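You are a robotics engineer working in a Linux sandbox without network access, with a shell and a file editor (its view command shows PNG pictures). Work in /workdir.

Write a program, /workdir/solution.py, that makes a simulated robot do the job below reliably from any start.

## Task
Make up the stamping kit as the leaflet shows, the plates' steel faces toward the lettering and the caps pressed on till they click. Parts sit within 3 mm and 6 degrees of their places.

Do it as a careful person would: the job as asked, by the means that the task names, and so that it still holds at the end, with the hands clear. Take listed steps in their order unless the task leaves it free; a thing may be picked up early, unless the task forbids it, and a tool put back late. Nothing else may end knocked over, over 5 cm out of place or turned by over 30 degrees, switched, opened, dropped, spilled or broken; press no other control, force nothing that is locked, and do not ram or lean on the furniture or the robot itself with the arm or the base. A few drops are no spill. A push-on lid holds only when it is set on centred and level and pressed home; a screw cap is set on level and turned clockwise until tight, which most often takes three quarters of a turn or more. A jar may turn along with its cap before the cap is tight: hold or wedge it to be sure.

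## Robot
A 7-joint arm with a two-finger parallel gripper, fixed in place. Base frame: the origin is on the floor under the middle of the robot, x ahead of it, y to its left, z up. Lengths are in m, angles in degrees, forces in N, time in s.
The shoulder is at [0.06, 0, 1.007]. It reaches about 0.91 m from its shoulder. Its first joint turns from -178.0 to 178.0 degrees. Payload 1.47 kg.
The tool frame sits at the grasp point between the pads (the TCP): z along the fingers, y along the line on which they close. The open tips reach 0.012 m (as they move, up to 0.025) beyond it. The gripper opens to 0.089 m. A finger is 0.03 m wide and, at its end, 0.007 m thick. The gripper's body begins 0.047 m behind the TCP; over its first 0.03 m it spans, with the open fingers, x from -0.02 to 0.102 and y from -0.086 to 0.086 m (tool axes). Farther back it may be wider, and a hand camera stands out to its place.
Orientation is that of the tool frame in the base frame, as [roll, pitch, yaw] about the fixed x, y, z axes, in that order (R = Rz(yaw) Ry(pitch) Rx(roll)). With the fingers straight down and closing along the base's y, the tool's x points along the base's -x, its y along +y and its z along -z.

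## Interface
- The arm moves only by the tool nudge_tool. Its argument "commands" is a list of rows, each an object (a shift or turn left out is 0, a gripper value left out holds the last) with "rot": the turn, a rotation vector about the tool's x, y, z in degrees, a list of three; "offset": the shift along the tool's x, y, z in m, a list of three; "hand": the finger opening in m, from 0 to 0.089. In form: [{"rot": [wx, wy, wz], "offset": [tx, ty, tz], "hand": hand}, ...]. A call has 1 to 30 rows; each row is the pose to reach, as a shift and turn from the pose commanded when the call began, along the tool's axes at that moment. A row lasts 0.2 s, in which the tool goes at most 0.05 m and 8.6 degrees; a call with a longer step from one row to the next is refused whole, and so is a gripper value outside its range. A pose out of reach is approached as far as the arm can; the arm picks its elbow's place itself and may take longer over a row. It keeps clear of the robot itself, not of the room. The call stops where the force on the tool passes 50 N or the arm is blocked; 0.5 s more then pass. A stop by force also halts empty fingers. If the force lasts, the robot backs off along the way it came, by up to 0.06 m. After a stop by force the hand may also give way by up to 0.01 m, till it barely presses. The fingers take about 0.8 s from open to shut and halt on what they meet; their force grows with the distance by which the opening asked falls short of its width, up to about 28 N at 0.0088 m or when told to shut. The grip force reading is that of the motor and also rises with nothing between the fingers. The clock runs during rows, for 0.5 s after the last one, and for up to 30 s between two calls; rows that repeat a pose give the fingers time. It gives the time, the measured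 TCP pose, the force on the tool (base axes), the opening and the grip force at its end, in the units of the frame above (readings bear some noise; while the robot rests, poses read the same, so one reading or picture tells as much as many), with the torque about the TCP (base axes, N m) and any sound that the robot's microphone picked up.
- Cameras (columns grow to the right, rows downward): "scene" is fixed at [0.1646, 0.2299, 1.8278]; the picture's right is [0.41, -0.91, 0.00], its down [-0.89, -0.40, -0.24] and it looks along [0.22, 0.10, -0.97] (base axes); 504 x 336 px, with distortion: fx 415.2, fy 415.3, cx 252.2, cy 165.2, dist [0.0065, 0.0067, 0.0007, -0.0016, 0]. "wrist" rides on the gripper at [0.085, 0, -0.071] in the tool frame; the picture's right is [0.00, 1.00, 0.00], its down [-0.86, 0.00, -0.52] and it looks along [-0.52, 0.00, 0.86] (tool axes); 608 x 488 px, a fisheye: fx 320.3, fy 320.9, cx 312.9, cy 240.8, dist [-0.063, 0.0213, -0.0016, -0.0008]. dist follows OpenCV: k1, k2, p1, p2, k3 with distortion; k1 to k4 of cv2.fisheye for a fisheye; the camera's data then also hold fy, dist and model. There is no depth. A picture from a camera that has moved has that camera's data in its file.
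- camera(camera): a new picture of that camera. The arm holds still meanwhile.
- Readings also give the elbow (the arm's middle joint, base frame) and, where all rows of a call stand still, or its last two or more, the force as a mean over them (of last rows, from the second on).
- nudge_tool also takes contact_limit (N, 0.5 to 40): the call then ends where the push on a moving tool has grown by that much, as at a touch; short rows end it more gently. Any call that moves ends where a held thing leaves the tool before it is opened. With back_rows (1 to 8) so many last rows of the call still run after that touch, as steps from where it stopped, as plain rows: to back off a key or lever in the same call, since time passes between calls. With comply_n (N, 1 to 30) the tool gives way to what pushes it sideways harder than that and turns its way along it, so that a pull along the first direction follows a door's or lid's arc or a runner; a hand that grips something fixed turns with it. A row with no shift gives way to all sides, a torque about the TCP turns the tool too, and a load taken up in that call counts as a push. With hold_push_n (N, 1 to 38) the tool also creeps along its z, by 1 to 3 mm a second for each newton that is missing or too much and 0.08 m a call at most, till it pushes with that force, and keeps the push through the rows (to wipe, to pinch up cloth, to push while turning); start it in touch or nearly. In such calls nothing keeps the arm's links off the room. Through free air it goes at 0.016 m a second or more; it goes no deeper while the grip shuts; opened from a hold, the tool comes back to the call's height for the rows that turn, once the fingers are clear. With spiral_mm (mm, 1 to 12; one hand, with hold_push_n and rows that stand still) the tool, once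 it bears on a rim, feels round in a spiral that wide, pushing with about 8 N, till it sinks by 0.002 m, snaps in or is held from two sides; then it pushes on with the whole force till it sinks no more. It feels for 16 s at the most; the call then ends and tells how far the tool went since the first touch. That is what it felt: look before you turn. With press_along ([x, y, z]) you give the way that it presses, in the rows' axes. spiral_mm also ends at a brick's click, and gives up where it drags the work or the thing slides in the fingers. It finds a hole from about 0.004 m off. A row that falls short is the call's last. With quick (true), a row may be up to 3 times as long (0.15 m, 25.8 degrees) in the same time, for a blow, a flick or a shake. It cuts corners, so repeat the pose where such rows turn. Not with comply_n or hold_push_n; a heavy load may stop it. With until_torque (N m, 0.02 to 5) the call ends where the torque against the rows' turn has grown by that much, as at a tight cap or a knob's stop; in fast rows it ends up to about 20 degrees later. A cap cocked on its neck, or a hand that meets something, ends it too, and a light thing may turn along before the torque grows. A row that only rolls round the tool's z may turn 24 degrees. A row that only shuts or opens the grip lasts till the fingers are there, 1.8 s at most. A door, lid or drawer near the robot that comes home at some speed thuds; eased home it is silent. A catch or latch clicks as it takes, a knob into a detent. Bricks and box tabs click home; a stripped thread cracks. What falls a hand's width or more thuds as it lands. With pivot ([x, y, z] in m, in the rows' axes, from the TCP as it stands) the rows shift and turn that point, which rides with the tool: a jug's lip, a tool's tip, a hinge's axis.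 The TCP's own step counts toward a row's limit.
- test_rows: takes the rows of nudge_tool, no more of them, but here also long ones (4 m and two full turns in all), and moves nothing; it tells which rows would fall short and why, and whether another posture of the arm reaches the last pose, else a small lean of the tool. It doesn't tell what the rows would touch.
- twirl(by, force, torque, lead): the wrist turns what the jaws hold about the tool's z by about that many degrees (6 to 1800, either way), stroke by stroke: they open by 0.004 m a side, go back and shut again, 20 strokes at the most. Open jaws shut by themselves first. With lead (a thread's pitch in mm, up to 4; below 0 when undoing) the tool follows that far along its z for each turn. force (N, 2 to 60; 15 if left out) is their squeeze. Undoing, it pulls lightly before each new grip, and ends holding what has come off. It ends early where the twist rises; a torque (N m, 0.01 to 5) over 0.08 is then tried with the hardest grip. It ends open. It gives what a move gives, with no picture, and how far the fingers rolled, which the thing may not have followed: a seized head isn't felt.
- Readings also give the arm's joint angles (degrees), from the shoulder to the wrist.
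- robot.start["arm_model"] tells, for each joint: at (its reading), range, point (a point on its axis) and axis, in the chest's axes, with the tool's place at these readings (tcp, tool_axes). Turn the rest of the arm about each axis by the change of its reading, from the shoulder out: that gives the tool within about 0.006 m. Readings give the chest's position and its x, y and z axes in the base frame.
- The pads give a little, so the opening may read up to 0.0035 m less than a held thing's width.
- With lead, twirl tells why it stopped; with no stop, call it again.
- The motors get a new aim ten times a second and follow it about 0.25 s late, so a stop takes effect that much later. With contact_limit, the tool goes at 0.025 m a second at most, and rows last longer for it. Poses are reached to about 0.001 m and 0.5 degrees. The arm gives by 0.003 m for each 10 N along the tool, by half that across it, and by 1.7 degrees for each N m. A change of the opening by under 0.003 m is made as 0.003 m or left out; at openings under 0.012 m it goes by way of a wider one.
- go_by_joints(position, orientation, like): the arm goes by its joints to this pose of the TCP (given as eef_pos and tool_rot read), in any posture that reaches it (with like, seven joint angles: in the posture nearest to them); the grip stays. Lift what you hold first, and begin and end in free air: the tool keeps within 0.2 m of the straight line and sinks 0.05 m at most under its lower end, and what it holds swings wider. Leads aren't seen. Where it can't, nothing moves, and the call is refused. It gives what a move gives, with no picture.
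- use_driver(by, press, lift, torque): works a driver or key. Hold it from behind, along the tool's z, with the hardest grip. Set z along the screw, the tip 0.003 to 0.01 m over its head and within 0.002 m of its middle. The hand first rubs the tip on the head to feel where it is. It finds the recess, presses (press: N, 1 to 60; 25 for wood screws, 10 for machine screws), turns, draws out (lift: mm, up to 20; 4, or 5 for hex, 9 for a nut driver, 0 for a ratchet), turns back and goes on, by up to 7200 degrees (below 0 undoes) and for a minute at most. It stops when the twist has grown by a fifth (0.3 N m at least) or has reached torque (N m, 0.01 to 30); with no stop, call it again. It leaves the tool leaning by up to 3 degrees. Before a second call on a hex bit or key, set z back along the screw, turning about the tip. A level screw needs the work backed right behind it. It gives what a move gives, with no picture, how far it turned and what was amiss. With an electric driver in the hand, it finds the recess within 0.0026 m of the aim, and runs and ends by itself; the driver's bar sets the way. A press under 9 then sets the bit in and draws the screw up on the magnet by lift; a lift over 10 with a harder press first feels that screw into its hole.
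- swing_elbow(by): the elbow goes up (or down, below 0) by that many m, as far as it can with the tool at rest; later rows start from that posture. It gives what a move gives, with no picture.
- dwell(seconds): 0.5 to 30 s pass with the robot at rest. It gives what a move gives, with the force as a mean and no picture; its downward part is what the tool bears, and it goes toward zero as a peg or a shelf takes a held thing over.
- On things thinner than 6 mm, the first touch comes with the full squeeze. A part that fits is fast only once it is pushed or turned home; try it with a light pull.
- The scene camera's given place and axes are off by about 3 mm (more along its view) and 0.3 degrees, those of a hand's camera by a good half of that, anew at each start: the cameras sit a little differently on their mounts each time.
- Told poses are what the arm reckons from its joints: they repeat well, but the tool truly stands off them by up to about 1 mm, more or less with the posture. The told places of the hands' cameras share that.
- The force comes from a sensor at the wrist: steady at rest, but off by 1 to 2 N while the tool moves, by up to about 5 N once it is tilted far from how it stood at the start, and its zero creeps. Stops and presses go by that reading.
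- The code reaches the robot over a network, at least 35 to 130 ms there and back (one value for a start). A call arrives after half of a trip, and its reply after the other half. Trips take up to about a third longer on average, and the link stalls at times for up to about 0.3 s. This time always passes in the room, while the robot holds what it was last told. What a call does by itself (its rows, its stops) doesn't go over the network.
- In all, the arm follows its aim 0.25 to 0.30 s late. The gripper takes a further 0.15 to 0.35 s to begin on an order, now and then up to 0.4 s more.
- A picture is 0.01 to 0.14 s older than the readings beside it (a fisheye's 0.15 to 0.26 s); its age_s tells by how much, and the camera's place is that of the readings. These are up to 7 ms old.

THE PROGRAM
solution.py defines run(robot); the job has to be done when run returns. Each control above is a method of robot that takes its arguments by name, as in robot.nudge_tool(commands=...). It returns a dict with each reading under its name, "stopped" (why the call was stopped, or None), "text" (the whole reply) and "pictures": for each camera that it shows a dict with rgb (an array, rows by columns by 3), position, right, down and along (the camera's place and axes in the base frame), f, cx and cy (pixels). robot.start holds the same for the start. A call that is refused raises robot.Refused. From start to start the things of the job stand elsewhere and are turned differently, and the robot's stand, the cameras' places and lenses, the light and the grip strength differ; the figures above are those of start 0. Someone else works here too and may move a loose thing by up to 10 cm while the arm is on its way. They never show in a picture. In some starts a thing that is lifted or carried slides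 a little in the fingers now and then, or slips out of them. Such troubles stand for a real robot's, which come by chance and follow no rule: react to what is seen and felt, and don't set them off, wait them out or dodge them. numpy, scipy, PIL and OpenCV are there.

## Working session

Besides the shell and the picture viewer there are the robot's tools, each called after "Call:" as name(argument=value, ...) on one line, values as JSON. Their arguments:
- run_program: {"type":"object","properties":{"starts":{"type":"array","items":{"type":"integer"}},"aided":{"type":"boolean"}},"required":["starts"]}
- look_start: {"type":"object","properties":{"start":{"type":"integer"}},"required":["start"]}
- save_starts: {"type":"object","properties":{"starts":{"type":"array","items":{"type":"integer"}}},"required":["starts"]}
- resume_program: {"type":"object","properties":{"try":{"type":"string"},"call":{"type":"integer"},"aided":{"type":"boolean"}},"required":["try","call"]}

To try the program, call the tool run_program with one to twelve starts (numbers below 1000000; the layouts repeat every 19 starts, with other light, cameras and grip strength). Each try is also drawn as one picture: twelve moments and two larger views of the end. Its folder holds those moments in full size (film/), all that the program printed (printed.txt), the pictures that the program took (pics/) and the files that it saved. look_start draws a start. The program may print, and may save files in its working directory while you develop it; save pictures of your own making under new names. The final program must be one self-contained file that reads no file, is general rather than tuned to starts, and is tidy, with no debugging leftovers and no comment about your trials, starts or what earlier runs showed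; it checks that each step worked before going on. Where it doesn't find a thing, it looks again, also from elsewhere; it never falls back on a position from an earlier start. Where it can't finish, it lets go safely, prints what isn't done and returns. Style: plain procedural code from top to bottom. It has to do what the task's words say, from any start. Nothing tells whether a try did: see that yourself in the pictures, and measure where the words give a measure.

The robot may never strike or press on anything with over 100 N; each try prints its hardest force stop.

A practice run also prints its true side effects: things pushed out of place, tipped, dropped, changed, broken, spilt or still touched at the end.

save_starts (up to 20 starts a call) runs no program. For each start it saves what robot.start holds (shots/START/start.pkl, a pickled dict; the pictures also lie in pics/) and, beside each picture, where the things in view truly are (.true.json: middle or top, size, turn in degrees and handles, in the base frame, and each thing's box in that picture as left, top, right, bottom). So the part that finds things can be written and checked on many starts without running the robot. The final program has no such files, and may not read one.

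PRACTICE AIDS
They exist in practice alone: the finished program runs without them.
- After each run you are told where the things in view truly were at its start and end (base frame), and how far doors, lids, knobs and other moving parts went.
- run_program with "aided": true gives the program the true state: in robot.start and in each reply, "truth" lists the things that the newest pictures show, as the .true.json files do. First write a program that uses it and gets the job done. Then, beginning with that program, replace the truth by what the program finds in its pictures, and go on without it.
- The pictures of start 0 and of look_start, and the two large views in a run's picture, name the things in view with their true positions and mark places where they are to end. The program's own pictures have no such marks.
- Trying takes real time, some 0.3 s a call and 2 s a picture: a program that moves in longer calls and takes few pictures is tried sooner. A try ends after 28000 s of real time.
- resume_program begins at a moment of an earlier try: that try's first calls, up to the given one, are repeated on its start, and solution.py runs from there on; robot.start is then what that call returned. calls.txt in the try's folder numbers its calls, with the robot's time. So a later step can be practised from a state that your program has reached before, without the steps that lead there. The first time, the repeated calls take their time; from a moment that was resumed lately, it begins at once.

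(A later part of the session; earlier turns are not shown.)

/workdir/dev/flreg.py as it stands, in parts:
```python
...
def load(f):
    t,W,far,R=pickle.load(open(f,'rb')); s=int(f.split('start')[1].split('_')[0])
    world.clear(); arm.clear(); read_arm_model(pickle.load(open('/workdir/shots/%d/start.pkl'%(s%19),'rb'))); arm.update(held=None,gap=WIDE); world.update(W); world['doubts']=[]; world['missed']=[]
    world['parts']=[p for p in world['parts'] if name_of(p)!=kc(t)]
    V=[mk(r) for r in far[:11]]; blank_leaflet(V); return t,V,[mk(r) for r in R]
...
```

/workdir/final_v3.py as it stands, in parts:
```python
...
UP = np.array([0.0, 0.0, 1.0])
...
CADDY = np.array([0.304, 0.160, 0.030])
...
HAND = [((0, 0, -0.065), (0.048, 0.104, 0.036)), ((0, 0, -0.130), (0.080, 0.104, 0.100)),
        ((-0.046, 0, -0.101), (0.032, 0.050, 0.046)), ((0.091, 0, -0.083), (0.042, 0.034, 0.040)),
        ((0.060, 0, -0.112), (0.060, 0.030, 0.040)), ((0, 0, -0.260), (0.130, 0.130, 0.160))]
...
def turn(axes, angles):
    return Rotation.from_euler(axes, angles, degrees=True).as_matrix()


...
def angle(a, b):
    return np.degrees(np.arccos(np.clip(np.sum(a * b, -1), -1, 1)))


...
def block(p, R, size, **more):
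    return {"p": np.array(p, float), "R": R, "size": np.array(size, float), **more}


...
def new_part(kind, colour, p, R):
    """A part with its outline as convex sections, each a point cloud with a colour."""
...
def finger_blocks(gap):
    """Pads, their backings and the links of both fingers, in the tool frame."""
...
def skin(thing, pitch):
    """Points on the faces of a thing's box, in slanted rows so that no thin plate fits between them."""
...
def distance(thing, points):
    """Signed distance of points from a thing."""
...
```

Call:
resume_program(try="037_start228", call=547)

```text
start 228: the program ran to its end; ended at 1032 s after 0 calls; force stops 1, the hardest at 50 N; side effects: none; picture: runs/043_start228/film.png
truly, at the start (base frame, m): stamping caddy middle [0.467, 0.304, 0.755], turned 50.0 degrees; teal stamper barrel middle [0.741, 0.191, 0.768], turned -139.0 degrees; silicone head middle [0.607, 0.159, 0.761], turned -131.0 degrees; purple stamper barrel middle [0.765, 0.143, 0.768], turned -45.0 degrees; silicone head middle [0.61, 0.029, 0.753], turned -41.0 degrees; pink stamper barrel middle [0.68, 0.228, 0.768], turned -45.0 degrees; silicone head middle [0.677, 0.055, 0.761], turned -45.0 degrees; white mini polish middle [0.448, 0.491, 0.754], turned 40.0 degrees; gold mini polish middle [0.188, 0.688, 0.754], turned -122.0 degrees; red mini polish middle [0.259, 0.486, 0.777], turned -20.0 degrees; green mini polish middle [0.199, 0.501, 0.777], turned -45.0 degrees; blue backed plate middle [0.298, 0.567, 0.785], turned -45.0 degrees; yellow backed plate middle [0.346, 0.615, 0.785], turned -45.0 degrees; red backed plate middle [0.322, 0.591, 0.785], turned -45.0 degrees; plain scraper middle [0.274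, 0.543, 0.773], turned -45.0 degrees; stamper cap middle [0.575, 0.086, 0.759], turned 32.0 degrees
truly, at the end (base frame, m): stamping caddy middle [0.467, 0.304, 0.755], turned 50.0 degrees; teal stamper barrel middle [0.451, 0.349, 0.774], turned -42.0 degrees; silicone head middle [0.607, 0.16, 0.761], turned -130.0 degrees; purple stamper barrel middle [0.483, 0.386, 0.774], turned -19.0 degrees; pink stamper barrel middle [0.758, 0.171, 0.768], turned -47.0 degrees; silicone head middle [0.677, 0.055, 0.761], turned -45.0 degrees; white mini polish middle [0.448, 0.491, 0.754], turned 40.0 degrees; gold mini polish middle [0.188, 0.688, 0.754], turned -122.0 degrees; red mini polish middle [0.259, 0.486, 0.777], turned -20.0 degrees; green mini polish middle [0.199, 0.501, 0.777], turned -45.0 degrees; blue backed plate middle [0.298, 0.567, 0.785], turned -45.0 degrees; yellow backed plate middle [0.346, 0.615, 0.785], turned -45.0 degrees; red backed plate middle [0.322, 0.591, 0.785], turned -45.0 degrees; plain scraper middle [0.274, 0.543, 0.773], turned -45.0 degrees; stamper cap middle [0.517, 0.421, 0.78], turned 57.0 degrees; stamper cap middle [0.451, 0.349, 0.8], turned 37.0 degrees
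time_s: 1032.4
eef_pos: [0.477, 0.4631, 0.7805]
tool_rot: [179.8, 22.8, -50.5]
ft_force: [0.5, 0.5, -0.1]
ft_torque: [-0.05, 0.09, 0.03]
finger_gap: 0.0299
finger_force: 0.0
joint angles: [25.4, 44.5, 20.3, 90.0, 11.8, 47.9, 82.6]
elbow: [0.269, 0.1192, 1.1819]
joints allow a turn about the tool's z of: [110.0, -290.0]
chest position: [0.0, -0.0001, 1.007]
chest axes: [[1.0, 0.0, 0.0], [0.0, 1.0, 0.0], [0.0, 0.0, 1.0]]
stops so far: 1, the hardest at 50 N
stopped in row 2: the force on the tool changed by as much as was asked; the commanded pose now lies on the row's line, as far along as the tool got
```

```bash
cd /workdir && cp final_v3.py solution.py && cmp solution.py runs/038_start239/solution.py && echo restored
```

```text
restored
```

View /workdir/runs/043_start228/film.png

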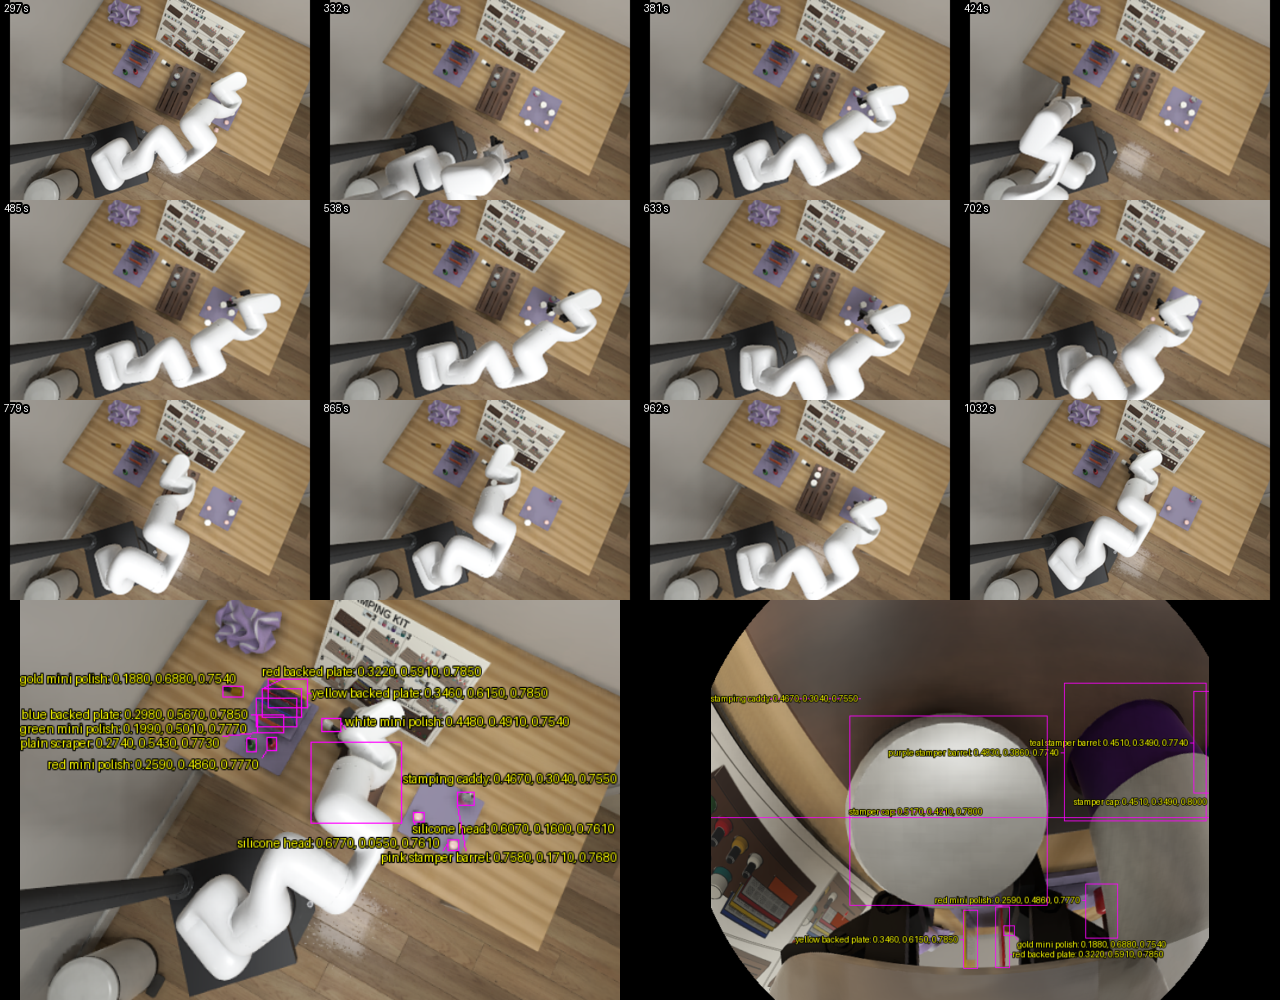

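```bash
cd /workdir && grep -n "def \|^[A-Z_]* *=" src/d_plan.py src/a_head.py | head -90; tail -3 runs/043_start228/calls.txt; for n in 544 599 ; do cat runs/037_start228/pics/${n}_wrist.json; echo; done
```

```text
src/d_plan.py:6:NO_PLAN = (np.inf, None, None, None)
src/d_plan.py:9:def read_arm_model(start):
src/d_plan.py:16:def forward(joints):
src/d_plan.py:27:def postures(points, frames):
src/d_plan.py:51:def skin(thing, pitch):
src/d_plan.py:60:def hand_points(gap):
src/d_plan.py:65:def distance(thing, points):
src/d_plan.py:77:def solids(but=None):
src/d_plan.py:83:def ground(places):
src/d_plan.py:88:def cell_of(places):
src/d_plan.py:93:def clearances(points, frames, shape, things):
src/d_plan.py:107:def judge(points, frames, gap, things, least=0.001, backs=(0, 0.02, 0.045)):
src/d_plan.py:126:def plan_seating(part, seat):
src/d_plan.py:144:def spot_costs(part, places, cramped):
src/d_plan.py:161:def free_spots(part):
src/d_plan.py:171:def round_holds(part):
src/d_plan.py:184:def by_edges(part, width):
src/d_plan.py:188:def flat_holds(part):
src/d_plan.py:206:def holds(part):
src/d_plan.py:214:def plan_flat(part, k):
src/d_plan.py:222:    def costs(thing, spare, wanted):
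src/d_plan.py:259:def put_leans(part, width, frames, offsets):
src/d_plan.py:274:def plan_putting(part, width, frame, offset):
src/d_plan.py:292:def plan_staging(part):
src/d_plan.py:315:def plan_round(part, k):
src/d_plan.py:321:def plan_drag(part):
src/d_plan.py:339:def plan_route(p, R, gap):
src/a_head.py:9:UP = np.array([0.0, 0.0, 1.0])
src/a_head.py:10:TIP = 0.0245            # reach of the nearly shut finger tips beyond the TCP
src/a_head.py:11:PAD = 0.016             # half of a finger's width
src/a_head.py:12:WIDE = 0.089            # full opening
src/a_head.py:13:SPARES = ((0.015, 0), (0.009, 2))           # how much wider than a part the fingers open, and what that costs a plan
src/a_head.py:14:CAMERA = np.array([0.085, 0.0, -0.070])     # hand camera in the tool frame
src/a_head.py:15:CAMERA_AXIS = np.array([-0.517, 0.0, 0.856])
src/a_head.py:18:TABLE_HEIGHTS = (0.75, 0.71, 0.79, 0.67, 0.83)      # where the search for the table top begins
src/a_head.py:19:CADDY = np.array([0.304, 0.160, 0.030])
src/a_head.py:20:DEPTH = 0.016           # of the caddy's holes and slots
src/a_head.py:21:LEAFLET = np.array([0.420, 0.003, 0.297])
src/a_head.py:22:LEAFLET_LEAN = 30.0
src/a_head.py:23:MAT = 0.008
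src/a_head.py:24:RACK = np.array([0.150, 0.038, 0.014])      # the piece of the rack round one slot
src/a_head.py:25:MATS = np.array([[0.250, 0.190, MAT], [0.200, 0.190, MAT]])
src/a_head.py:26:FLAT = {"plate": np.array([0.125, 0.003, 0.074]), "scraper": np.array([0.080, 0.002, 0.050])}
src/a_head.py:27:BAND = 0.011            # a plate's y axis points to its coloured back; over the steel face there is a coloured band
src/a_head.py:28:FLIPS = np.array([np.diag(signs) for signs in ((1, 1, 1), (-1, -1, 1), (1, -1, -1), (-1, 1, -1))], float)
src/a_head.py:29:ROUND = {
src/a_head.py:39:KIT = [("barrel", "teal", 0.0241, 0.042), ("barrel", "purple", 0.0743, 0.042), ("barrel", "pink", 0.1243, 0.042),
src/a_head.py:46:OPENING = {"barrel": 0.0183, "polish": 0.0148, "plate": (0.0641, 0.0026), "scraper": (0.0416, 0.002)}
src/a_head.py:50:SEATING = {"barrel": (0, DEPTH, 0.020, 0.034), "head": (0.030, 0.010, 0.0115, 0.027), "cap": (0.032, 0.023, 0.008, 0.036),
src/a_head.py:53:WAISTS = {"barrel": [(0.019, 0.034)], "head": [(0.0143, 0.027)], "cap": [(0.015, 0.036)],
src/a_head.py:56:HAND = [((0, 0, -0.065), (0.048, 0.104, 0.036)), ((0, 0, -0.130), (0.080, 0.104, 0.100)),
src/a_head.py:59:JOINTS = np.array([[-170, -110, -170, 12, -160, -80, -152], [170, 110, 170, 170, 160, 165, 152]])   # working range
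src/a_head.py:63:COLOURS = {
src/a_head.py:81:CELL = 0.004            # of the grid on which the table is mapped
src/a_head.py:82:GRID = np.dstack(np.meshgrid(np.arange(-0.3, 1.2, CELL), np.arange(-1.0, 1.2, CELL), indexing="ij"))
src/a_head.py:90:def unit(v):
src/a_head.py:94:def turn(axes, angles):
src/a_head.py:98:def bearing(v):
src/a_head.py:102:def angle(a, b):
src/a_head.py:106:def tool_frame(heading, lean=0.0):
src/a_head.py:111:def turn_between(a, b):
src/a_head.py:116:def combinations(*choices):
src/a_head.py:120:def block(p, R, size, **more):
src/a_head.py:124:def box(p, R, size, colour):
src/a_head.py:128:def corners(size):
src/a_head.py:132:def placed(thing, points):
src/a_head.py:136:def foot(part):
src/a_head.py:141:def tilt(part):
src/a_head.py:145:def ring(radius, height, count=32):
src/a_head.py:150:def new_part(kind, colour, p, R):
src/a_head.py:159:def name_of(part):
src/a_head.py:163:def known_parts():
src/a_head.py:167:def new_caddy(p, R):
src/a_head.py:176:def tip_reach(gap):
src/a_head.py:180:def finger_blocks(gap):
src/a_head.py:193:def spacing(thing, places):
src/a_head.py:202:def hidden(points, eye, things):
545 1030.4 s nudge_tool
546 1031.2 s nudge_tool
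547 1032.4 s nudge_tool

cat: runs/037_start228/pics/544_wrist.json: No such file or directory
cat: runs/037_start228/pics/599_wrist.json: No such file or directory
```

```bash
cd /workdir && sed -n 54,59p src/a_head.py; sed -n 176,192p src/a_head.py; sed -n 51,125p src/d_plan.py; sed -n 171,184p src/d_plan.py; sed -n 206,213p src/d_plan.py; sed -n 259,320p src/d_plan.py; ls runs/037_start228/pics | grep json | sed -n '95,125p' | tr '\n' ' '
```

```text
          "polish": [(0.018, 0.027), (0.046, 0.015)]}
# The hand behind the fingers as boxes (centre, size) in the tool frame: palm, body, plug, camera, strut and wrist.
HAND = [((0, 0, -0.065), (0.048, 0.104, 0.036)), ((0, 0, -0.130), (0.080, 0.104, 0.100)),
        ((-0.046, 0, -0.101), (0.032, 0.050, 0.046)), ((0.091, 0, -0.083), (0.042, 0.034, 0.040)),
        ((0.060, 0, -0.112), (0.060, 0.030, 0.040)), ((0, 0, -0.260), (0.130, 0.130, 0.160))]
JOINTS = np.array([[-170, -110, -170, 12, -160, -80, -152], [170, 110, 170, 170, 160, 165, 152]])   # working range
def tip_reach(gap):
    return -0.030 + np.sqrt(0.055 ** 2 - (gap / 2 - 0.009) ** 2)


def finger_blocks(gap):
    """Pads, their backings and the links of both fingers, in the tool frame."""
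    g, tip = gap / 2, tip_reach(gap)
    blocks = []
    for side in (1, -1):
        blocks.append(block([0, side * (g + 0.0037), tip - 0.020], np.eye(3), [2 * PAD, 0.0074, 0.040]))
        blocks.append(block([0, side * (g + 0.011), tip - 0.033], np.eye(3), [0.016, 0.007, 0.034]))
        knuckle, root = np.array([0, side * (g + 0.016), tip - 0.044]), np.array([0, side * 0.040, -0.062])
        blocks.append(block(knuckle, np.eye(3), [0.030, 0.022, 0.020]))
        blocks.append(block((knuckle + root) / 2 + [0, side * 0.010, -0.006], np.eye(3), [0.030, 0.040, 0.030]))
    return blocks


def skin(thing, pitch):
    """Points on the faces of a thing's box, in slanted rows so that no thin plate fits between them."""
    steps = np.maximum(np.ceil(thing["size"] / pitch), 2).astype(int)
    points = combinations(*[np.linspace(-0.5, 0.5, count + 1) for count in steps]).T
    inner = abs(points) < 0.499
    points += 2 * inner * (np.sum(inner * points, 1, keepdims=True) - points) / steps
    return placed(thing, points[~inner.all(1)] * thing["size"])


def hand_points(gap):
    pieces = finger_blocks(gap) + [block(p, np.eye(3), size) for p, size in HAND]
    return np.vstack([skin(piece, 0.008 + 0.11 * max(0, -piece["p"][2])) for piece in pieces])


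def distance(thing, points):
    """Signed distance of points from a thing."""
    local = (points - thing["p"]) @ thing["R"]
    if thing.get("kind") in ROUND:
        radial = np.hypot(local[:, 0], local[:, 1])
        excess = [np.c_[radial - ends[:, 0].max(), abs(local[:, 2] - (ends[0, 2] + ends[-1, 2]) / 2) - np.ptp(ends[:, 2]) / 2]
                  for ends, _ in thing["sections"]]
    else:
        excess = [abs(local) - thing["size"] / 2]
    return np.min([np.linalg.norm(np.maximum(e, 0), axis=1) + np.minimum(e.max(1), 0) for e in excess], 0)


def solids(but=None):
    """Everything that stands on the table, except the flat mats."""
    things = known_parts() + world["rack"] + world["heaps"] + [world["caddy"], world["leaflet"]]
    return [thing for thing in things if thing is not but]


def ground(places):
    """The height of the table or the mat at places (x, y)."""
    return world["table"] + MAT * np.any([spacing(mat, places) < 0.002 for mat in world["mats"]], 0)


def cell_of(places):
    index = np.round((places[..., :2] - GRID[0, 0]) / CELL).astype(int)
    return tuple(np.moveaxis(np.clip(index, 0, np.array(GRID.shape[:2]) - 1), -1, 0))


def clearances(points, frames, shape, things):
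    """For each tool pose, how far the shape's points stay from the table, the walls, the mats and each of the things."""
    cloud = points[:, None] + shape @ frames.transpose(0, 2, 1)
    gaps = [cloud[..., 2].min(1) - world["table"], world["walls"][cell_of(cloud)].min(1) - 0.02]
    for thing in world["mats"] + things:
        reach = abs(thing["R"]) @ thing["size"] / 2 + 0.03
        near = abs(cloud[..., 2] - thing["p"][2]) < reach[2]
        near[near] = (abs(cloud[near][:, :2] - thing["p"][:2]) < reach[:2]).all(1)
        gap = np.full(near.shape, 0.05)
        gap[near] = distance(thing, cloud[near]) - 0.008 * (thing is world["leaflet"])
        gaps.append(gap.min(1))
    return np.array(gaps).T


def judge(points, frames, gap, things, least=0.001, backs=(0, 0.02, 0.045)):
    """The cost of bringing the hand to each pose along its fingers: infinite where it would touch or not reach."""
    shape, cost = hand_points(gap), np.full(len(points), np.inf)
    able = np.flatnonzero(points[:, 2] + (frames[:, 2] @ shape.T).min(1) > world["table"] + least)
    if len(able):
        cost[able] = postures(points[able], frames[able])[1]
    able = np.flatnonzero(cost < np.inf)
    for chunk in (able[k:k + 200] for k in range(0, len(able), 200)):
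        gaps = np.min([clearances(points[chunk] - back * frames[chunk, :, 2], frames[chunk], shape, things) for back in backs], 0)
        risk = 12 * np.exp(-np.maximum(gaps - least, 0) / 0.004)
        risk[:, 0] *= 0.4
        risk[:, 2:2 + len(world["mats"])] *= 0.4
        cost[chunk] += np.where(gaps.min(1) > least, risk.sum(1), np.inf)
    for p, R in world["failed"]:
        alike = (angle(frames[:, :, 2], R[:, 2]) < 6) & (abs(frames[:, :, 1] @ R[:, 1]) > 0.95)
        cost += 7 * alike * (np.linalg.norm(points - p, axis=1) < 0.005)
    return cost


def round_holds(part):
    """Ways to hold a round part, by a waist or by its ends."""
    ways = []
    for height, width in WAISTS[part["kind"]]:
        lean, side, depth = combinations(np.arange(-180, 180, 7.5), np.arange(-2, 3) * 0.004, (0.004, 0.008))
        ways.append((width, height - part["size"][2] / 2, tool_frame(0, lean), side, depth, 3 * (width < 0.02)))
    end, side, depth = combinations((90, -90), np.arange(-3, 4) * 0.004, (0.004, 0.008))
    ways.append((part["size"][2], 0, turn("x", end[:, None]) @ tool_frame(0), side, depth, 8))
    for width, height, frames, side, depth, cost in ways:
        offsets = height * UP - side[:, None] * frames[:, :, 0] - (tip_reach(width) - depth)[:, None] * frames[:, :, 2]
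        yield width, frames, offsets, cost + (side / 0.006) ** 2 + (0.008 - depth) / 0.002


def by_edges(part, width):
def holds(part):
    """The ways to hold a part in which only the pads touch it: width, then tool frames and TCPs in its frame, and costs."""
    for width, frames, offsets, cost in flat_holds(part) if part["kind"] in FLAT else round_holds(part):
        cloud = offsets[:, None] + hand_points(width + 0.003) @ frames.transpose(0, 2, 1)
        free = np.array([distance(dict(part, p=np.zeros(3), R=np.eye(3)), points).min() > 0.0005 for points in cloud])
        yield width, frames[free], offsets[free], cost[free]


def put_leans(part, width, frames, offsets):
    """For each hold, the cost, the hand's lean and the TCP's height for putting the part down upright or else lying."""
    leans = np.arange(-60, 61, 3.75)
    ups = tool_frame(0, leans)[:, 2]
    vertical = ups @ frames.transpose(0, 2, 1)
    surface = np.vstack([points for points, _ in part["sections"]])
    resting = (vertical @ offsets[..., None])[..., 0] - (vertical @ surface.T).min(2)
    fall = np.maximum(0.002 - (ups @ hand_points(width + 0.012).T).min(1) - resting, 0)
    tilts = angle(vertical, UP)
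    cost = np.where(tilts < 12, (tilts / 5) ** 2, np.where(abs(tilts - 90) < 2, 40, np.inf))
    cost = np.where(fall < 0.007, cost + fall / 0.001 + (leans / 30) ** 2, np.inf)
    best = np.arange(len(cost)), cost.argmin(1)
    return cost[best], leans[best[1]], (resting + fall)[best]


def plan_putting(part, width, frame, offset):
    """Where to put a round part down from a hold; if it comes to lie, then so that it can be stood up from there."""
    (worry,), (lean,), (height,) = put_leans(part, width, frame[None], offset[None])
    spots, cost = free_spots(part)
    if not len(spots) or worry == np.inf:
        return np.inf, None, None
    index, heading = combinations(range(len(spots)), range(0, 360, 15))
    spots, frames = np.c_[spots, ground(spots)][index.astype(int)], tool_frame(heading, lean)
    poses = frames @ frame.T
    points = spots + poses @ offset * [1, 1, 0] + height * UP
    cost = cost[index.astype(int)] + judge(points, frames, width + 0.012, solids(part))
    if abs(poses[0, 2, 2]) < 0.5:
        nexts = [tool_frame(bearing(-np.sign(slant) * poses[:, :, 2]), slant) for slant in (58, -32)]
        cost += np.min([judge(spots + 0.024 * UP - 0.02 * R[:, :, 2], R, 0.045, solids(part)) for R in nexts], 0).clip(0, 60)
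    k = cost.argmin()
    return cost[k], points[k], frames[k]


def plan_staging(part):
    """The plan to put a round part down elsewhere: upright if the hand can turn that far, else lying."""
    options = []
    for width, frames, offsets, worry in holds(part):
        worry = worry + put_leans(part, width, frames, offsets)[0]
        hold, spin = combinations(np.flatnonzero(worry < np.inf), range(0, 360, 15))
        poses = part["R"] @ turn("z", spin[:, None])
        R = poses @ frames[hold.astype(int)]
        steep = (R[:, 2, 2] < -0.47) & (abs(R[:, 2, 1]) < 0.55)
        hold, R = hold[steep].astype(int), R[steep]
        points = part["p"] + (poses[steep] @ offsets[hold, :, None])[..., 0]
        for spare, more in SPARES:
            cost = judge(points, R, width + spare, solids(part)) + worry[hold] + more + 3 * (1 + R[:, 2, 2]) + 8 * R[:, 2, 1] ** 2
            options += [(cost[k], (points[k], R[k], width + spare, width), frames[hold[k]], offsets[hold[k]])
                        for k in np.argsort(cost)[:4] if cost[k] < np.inf]
    best = NO_PLAN
    for cost, grasp, frame, offset in sorted(options, key=lambda option: option[0]):
        if cost + 15 < best[0]:
            worry, p, R = plan_putting(part, grasp[3], frame, offset)
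            best = min(best, (cost + worry, grasp, p, R), key=lambda plan: plan[0])
    return best


def plan_round(part, k):
    direct = plan_seating(part, seat_of(k)) if tilt(part) < 7 else NO_PLAN
    staged = plan_staging(part) if direct[0] > 22 else NO_PLAN
    return direct if direct[0] < staged[0] + 5 else staged


338_wrist.json 348_wrist.json 352_wrist.json 356_wrist.json 360_wrist.json 365_wrist.json 383_wrist.json 386_wrist.json 391_wrist.json 400_wrist.json 410_wrist.json 414_wrist.json 418_wrist.json 422_wrist.json 431_wrist.json 442_wrist.json 461_wrist.json 465_wrist.json 469_wrist.json 479_wrist.json 489_wrist.json 508_wrist.json 512_wrist.json 516_wrist.json 520_wrist.json 535_wrist.json 538_wrist.json 542_wrist.json 551_wrist.json 561_wrist.json 580_wrist.json 
```

```bash
cd /workdir && cat > /tmp/q.py <<'E'
import sys,glob,json,os,numpy as np
sys.argv=['x','037_start228']
exec(open('/workdir/final_v3.py').read())
d='/workdir/runs/037_start228'
calls=[l.split() for l in open(d+'/calls.txt') if l.split()[-1]=='camera']
files=sorted(glob.glob(d+'/pics/*_wrist.json'),key=lambda f:int(os.path.basename(f).split('_')[0]))[1:]
F={int(c[0]):f for c,f in zip(calls,files)}
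things={'pinkcap':new_part('cap','white',np.array([.516,.425,.800]),np.eye(3)),'purplecap':new_part('cap','white',np.array([.483,.387,.800]),np.eye(3)),
 'caddy':block(np.array([.467,.304,.755]),turn('z',50),CADDY)}
for c in (543,598):
    j=json.load(open(F[c])); r,dn,al=map(np.array,(j['right'],j['down'],j['along']))
    Rc=np.c_[r,dn,al]; T=np.c_[[0,1,0],[-.856,0,-.517],[-.517,0,.856]]
    R=Rc@T.T; p=np.array(j['position'])-R@[.085,0,-.071]
    print(c,p.round(4),'tilt',angle(R[:,2],-UP).round(1))
    for go in (0,.02,.03,.035,.04):
        q=p+go*R[:,2]; out=[]
        pieces=list(zip(['pad','back','knuckle','link']*2,finger_blocks(.03)))+list(zip(['palm','body','plug','camera','strut','wrist'],[block(a,np.eye(3),s) for a,s in HAND]))
        for n,pc in pieces:
            pts=q+skin(pc,0.002)@R.T
            for tn,t in things.items(): out.append((round(1000*distance(t,pts).min(),1),n,tn))
        print('  ',go,q.round(4),sorted(out)[:4])
E
python3 /tmp/q.py
```

```text
543 [0.4769 0.4563 0.8063] tilt 23.7
   0 [0.4769 0.4563 0.8063] [(np.float64(7.6), 'pad', 'caddy'), (np.float64(10.7), 'pad', 'pinkcap'), (np.float64(11.0), 'pad', 'caddy'), (np.float64(12.1), 'knuckle', 'pinkcap')]
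   0.02 [0.4717 0.4624 0.788 ] [(np.float64(4.6), 'pad', 'caddy'), (np.float64(7.4), 'palm', 'pinkcap'), (np.float64(9.5), 'palm', 'purplecap'), (np.float64(10.4), 'pad', 'caddy')]
   0.03 [0.4691 0.4655 0.7789] [(np.float64(1.4), 'palm', 'pinkcap'), (np.float64(4.6), 'pad', 'caddy'), (np.float64(8.4), 'palm', 'purplecap'), (np.float64(10.1), 'camera', 'pinkcap')]
   0.035 [0.4678 0.467  0.7743] [(np.float64(1.6), 'palm', 'pinkcap'), (np.float64(4.7), 'pad', 'caddy'), (np.float64(7.1), 'knuckle', 'caddy'), (np.float64(8.1), 'camera', 'pinkcap')]
   0.04 [0.4665 0.4685 0.7697] [(np.float64(1.4), 'palm', 'pinkcap'), (np.float64(4.5), 'knuckle', 'caddy'), (np.float64(4.6), 'pad', 'caddy'), (np.float64(6.1), 'camera', 'pinkcap')]
598 [0.4763 0.4574 0.8057] tilt 23.4
   0 [0.4763 0.4574 0.8057] [(np.float64(7.2), 'pad', 'caddy'), (np.float64(11.4), 'pad', 'caddy'), (np.float64(12.0), 'pad', 'pinkcap'), (np.float64(13.1), 'knuckle', 'pinkcap')]
   0.02 [0.4712 0.4635 0.7873] [(np.float64(5.3), 'pad', 'caddy'), (np.float64(6.9), 'palm', 'pinkcap'), (np.float64(10.1), 'palm', 'purplecap'), (np.float64(11.1), 'pad', 'caddy')]
   0.03 [0.4686 0.4665 0.7782] [(np.float64(2.5), 'palm', 'pinkcap'), (np.float64(5.3), 'pad', 'caddy'), (np.float64(8.9), 'camera', 'pinkcap'), (np.float64(9.5), 'palm', 'purplecap')]
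   0.035 [0.4673 0.468  0.7736] [(np.float64(2.3), 'palm', 'pinkcap'), (np.float64(5.2), 'pad', 'caddy'), (np.float64(6.7), 'knuckle', 'caddy'), (np.float64(6.9), 'camera', 'pinkcap')]
   0.04 [0.466  0.4695 0.769 ] [(np.float64(2.5), 'palm', 'pinkcap'), (np.float64(4.9), 'camera', 'pinkcap'), (np.float64(5.1), 'knuckle', 'caddy'), (np.float64(5.3), 'pad', 'caddy')]
```

```bash
cd /workdir && cmp solution.py final_v3.py && cmp solution.py runs/037_start228/solution.py && cmp solution.py runs/038_start239/solution.py && echo "same file as in the 12 tries"; grep -nE "open\(|imwrite|pickle|truth|\.save|debug|start [0-9]" solution.py; grep -n "^import\|^from\|print(" solution.py
```

```text
same file as in the 12 tries
2:from itertools import islice
4:import cv2
5:import numpy as np
6:from scipy import ndimage
7:from scipy.spatial.transform import Rotation
1686:            print("A move was refused:", refusal)
1691:    print("Not done: " + ", ".join(undone) if undone else "The kit is made up.")
```

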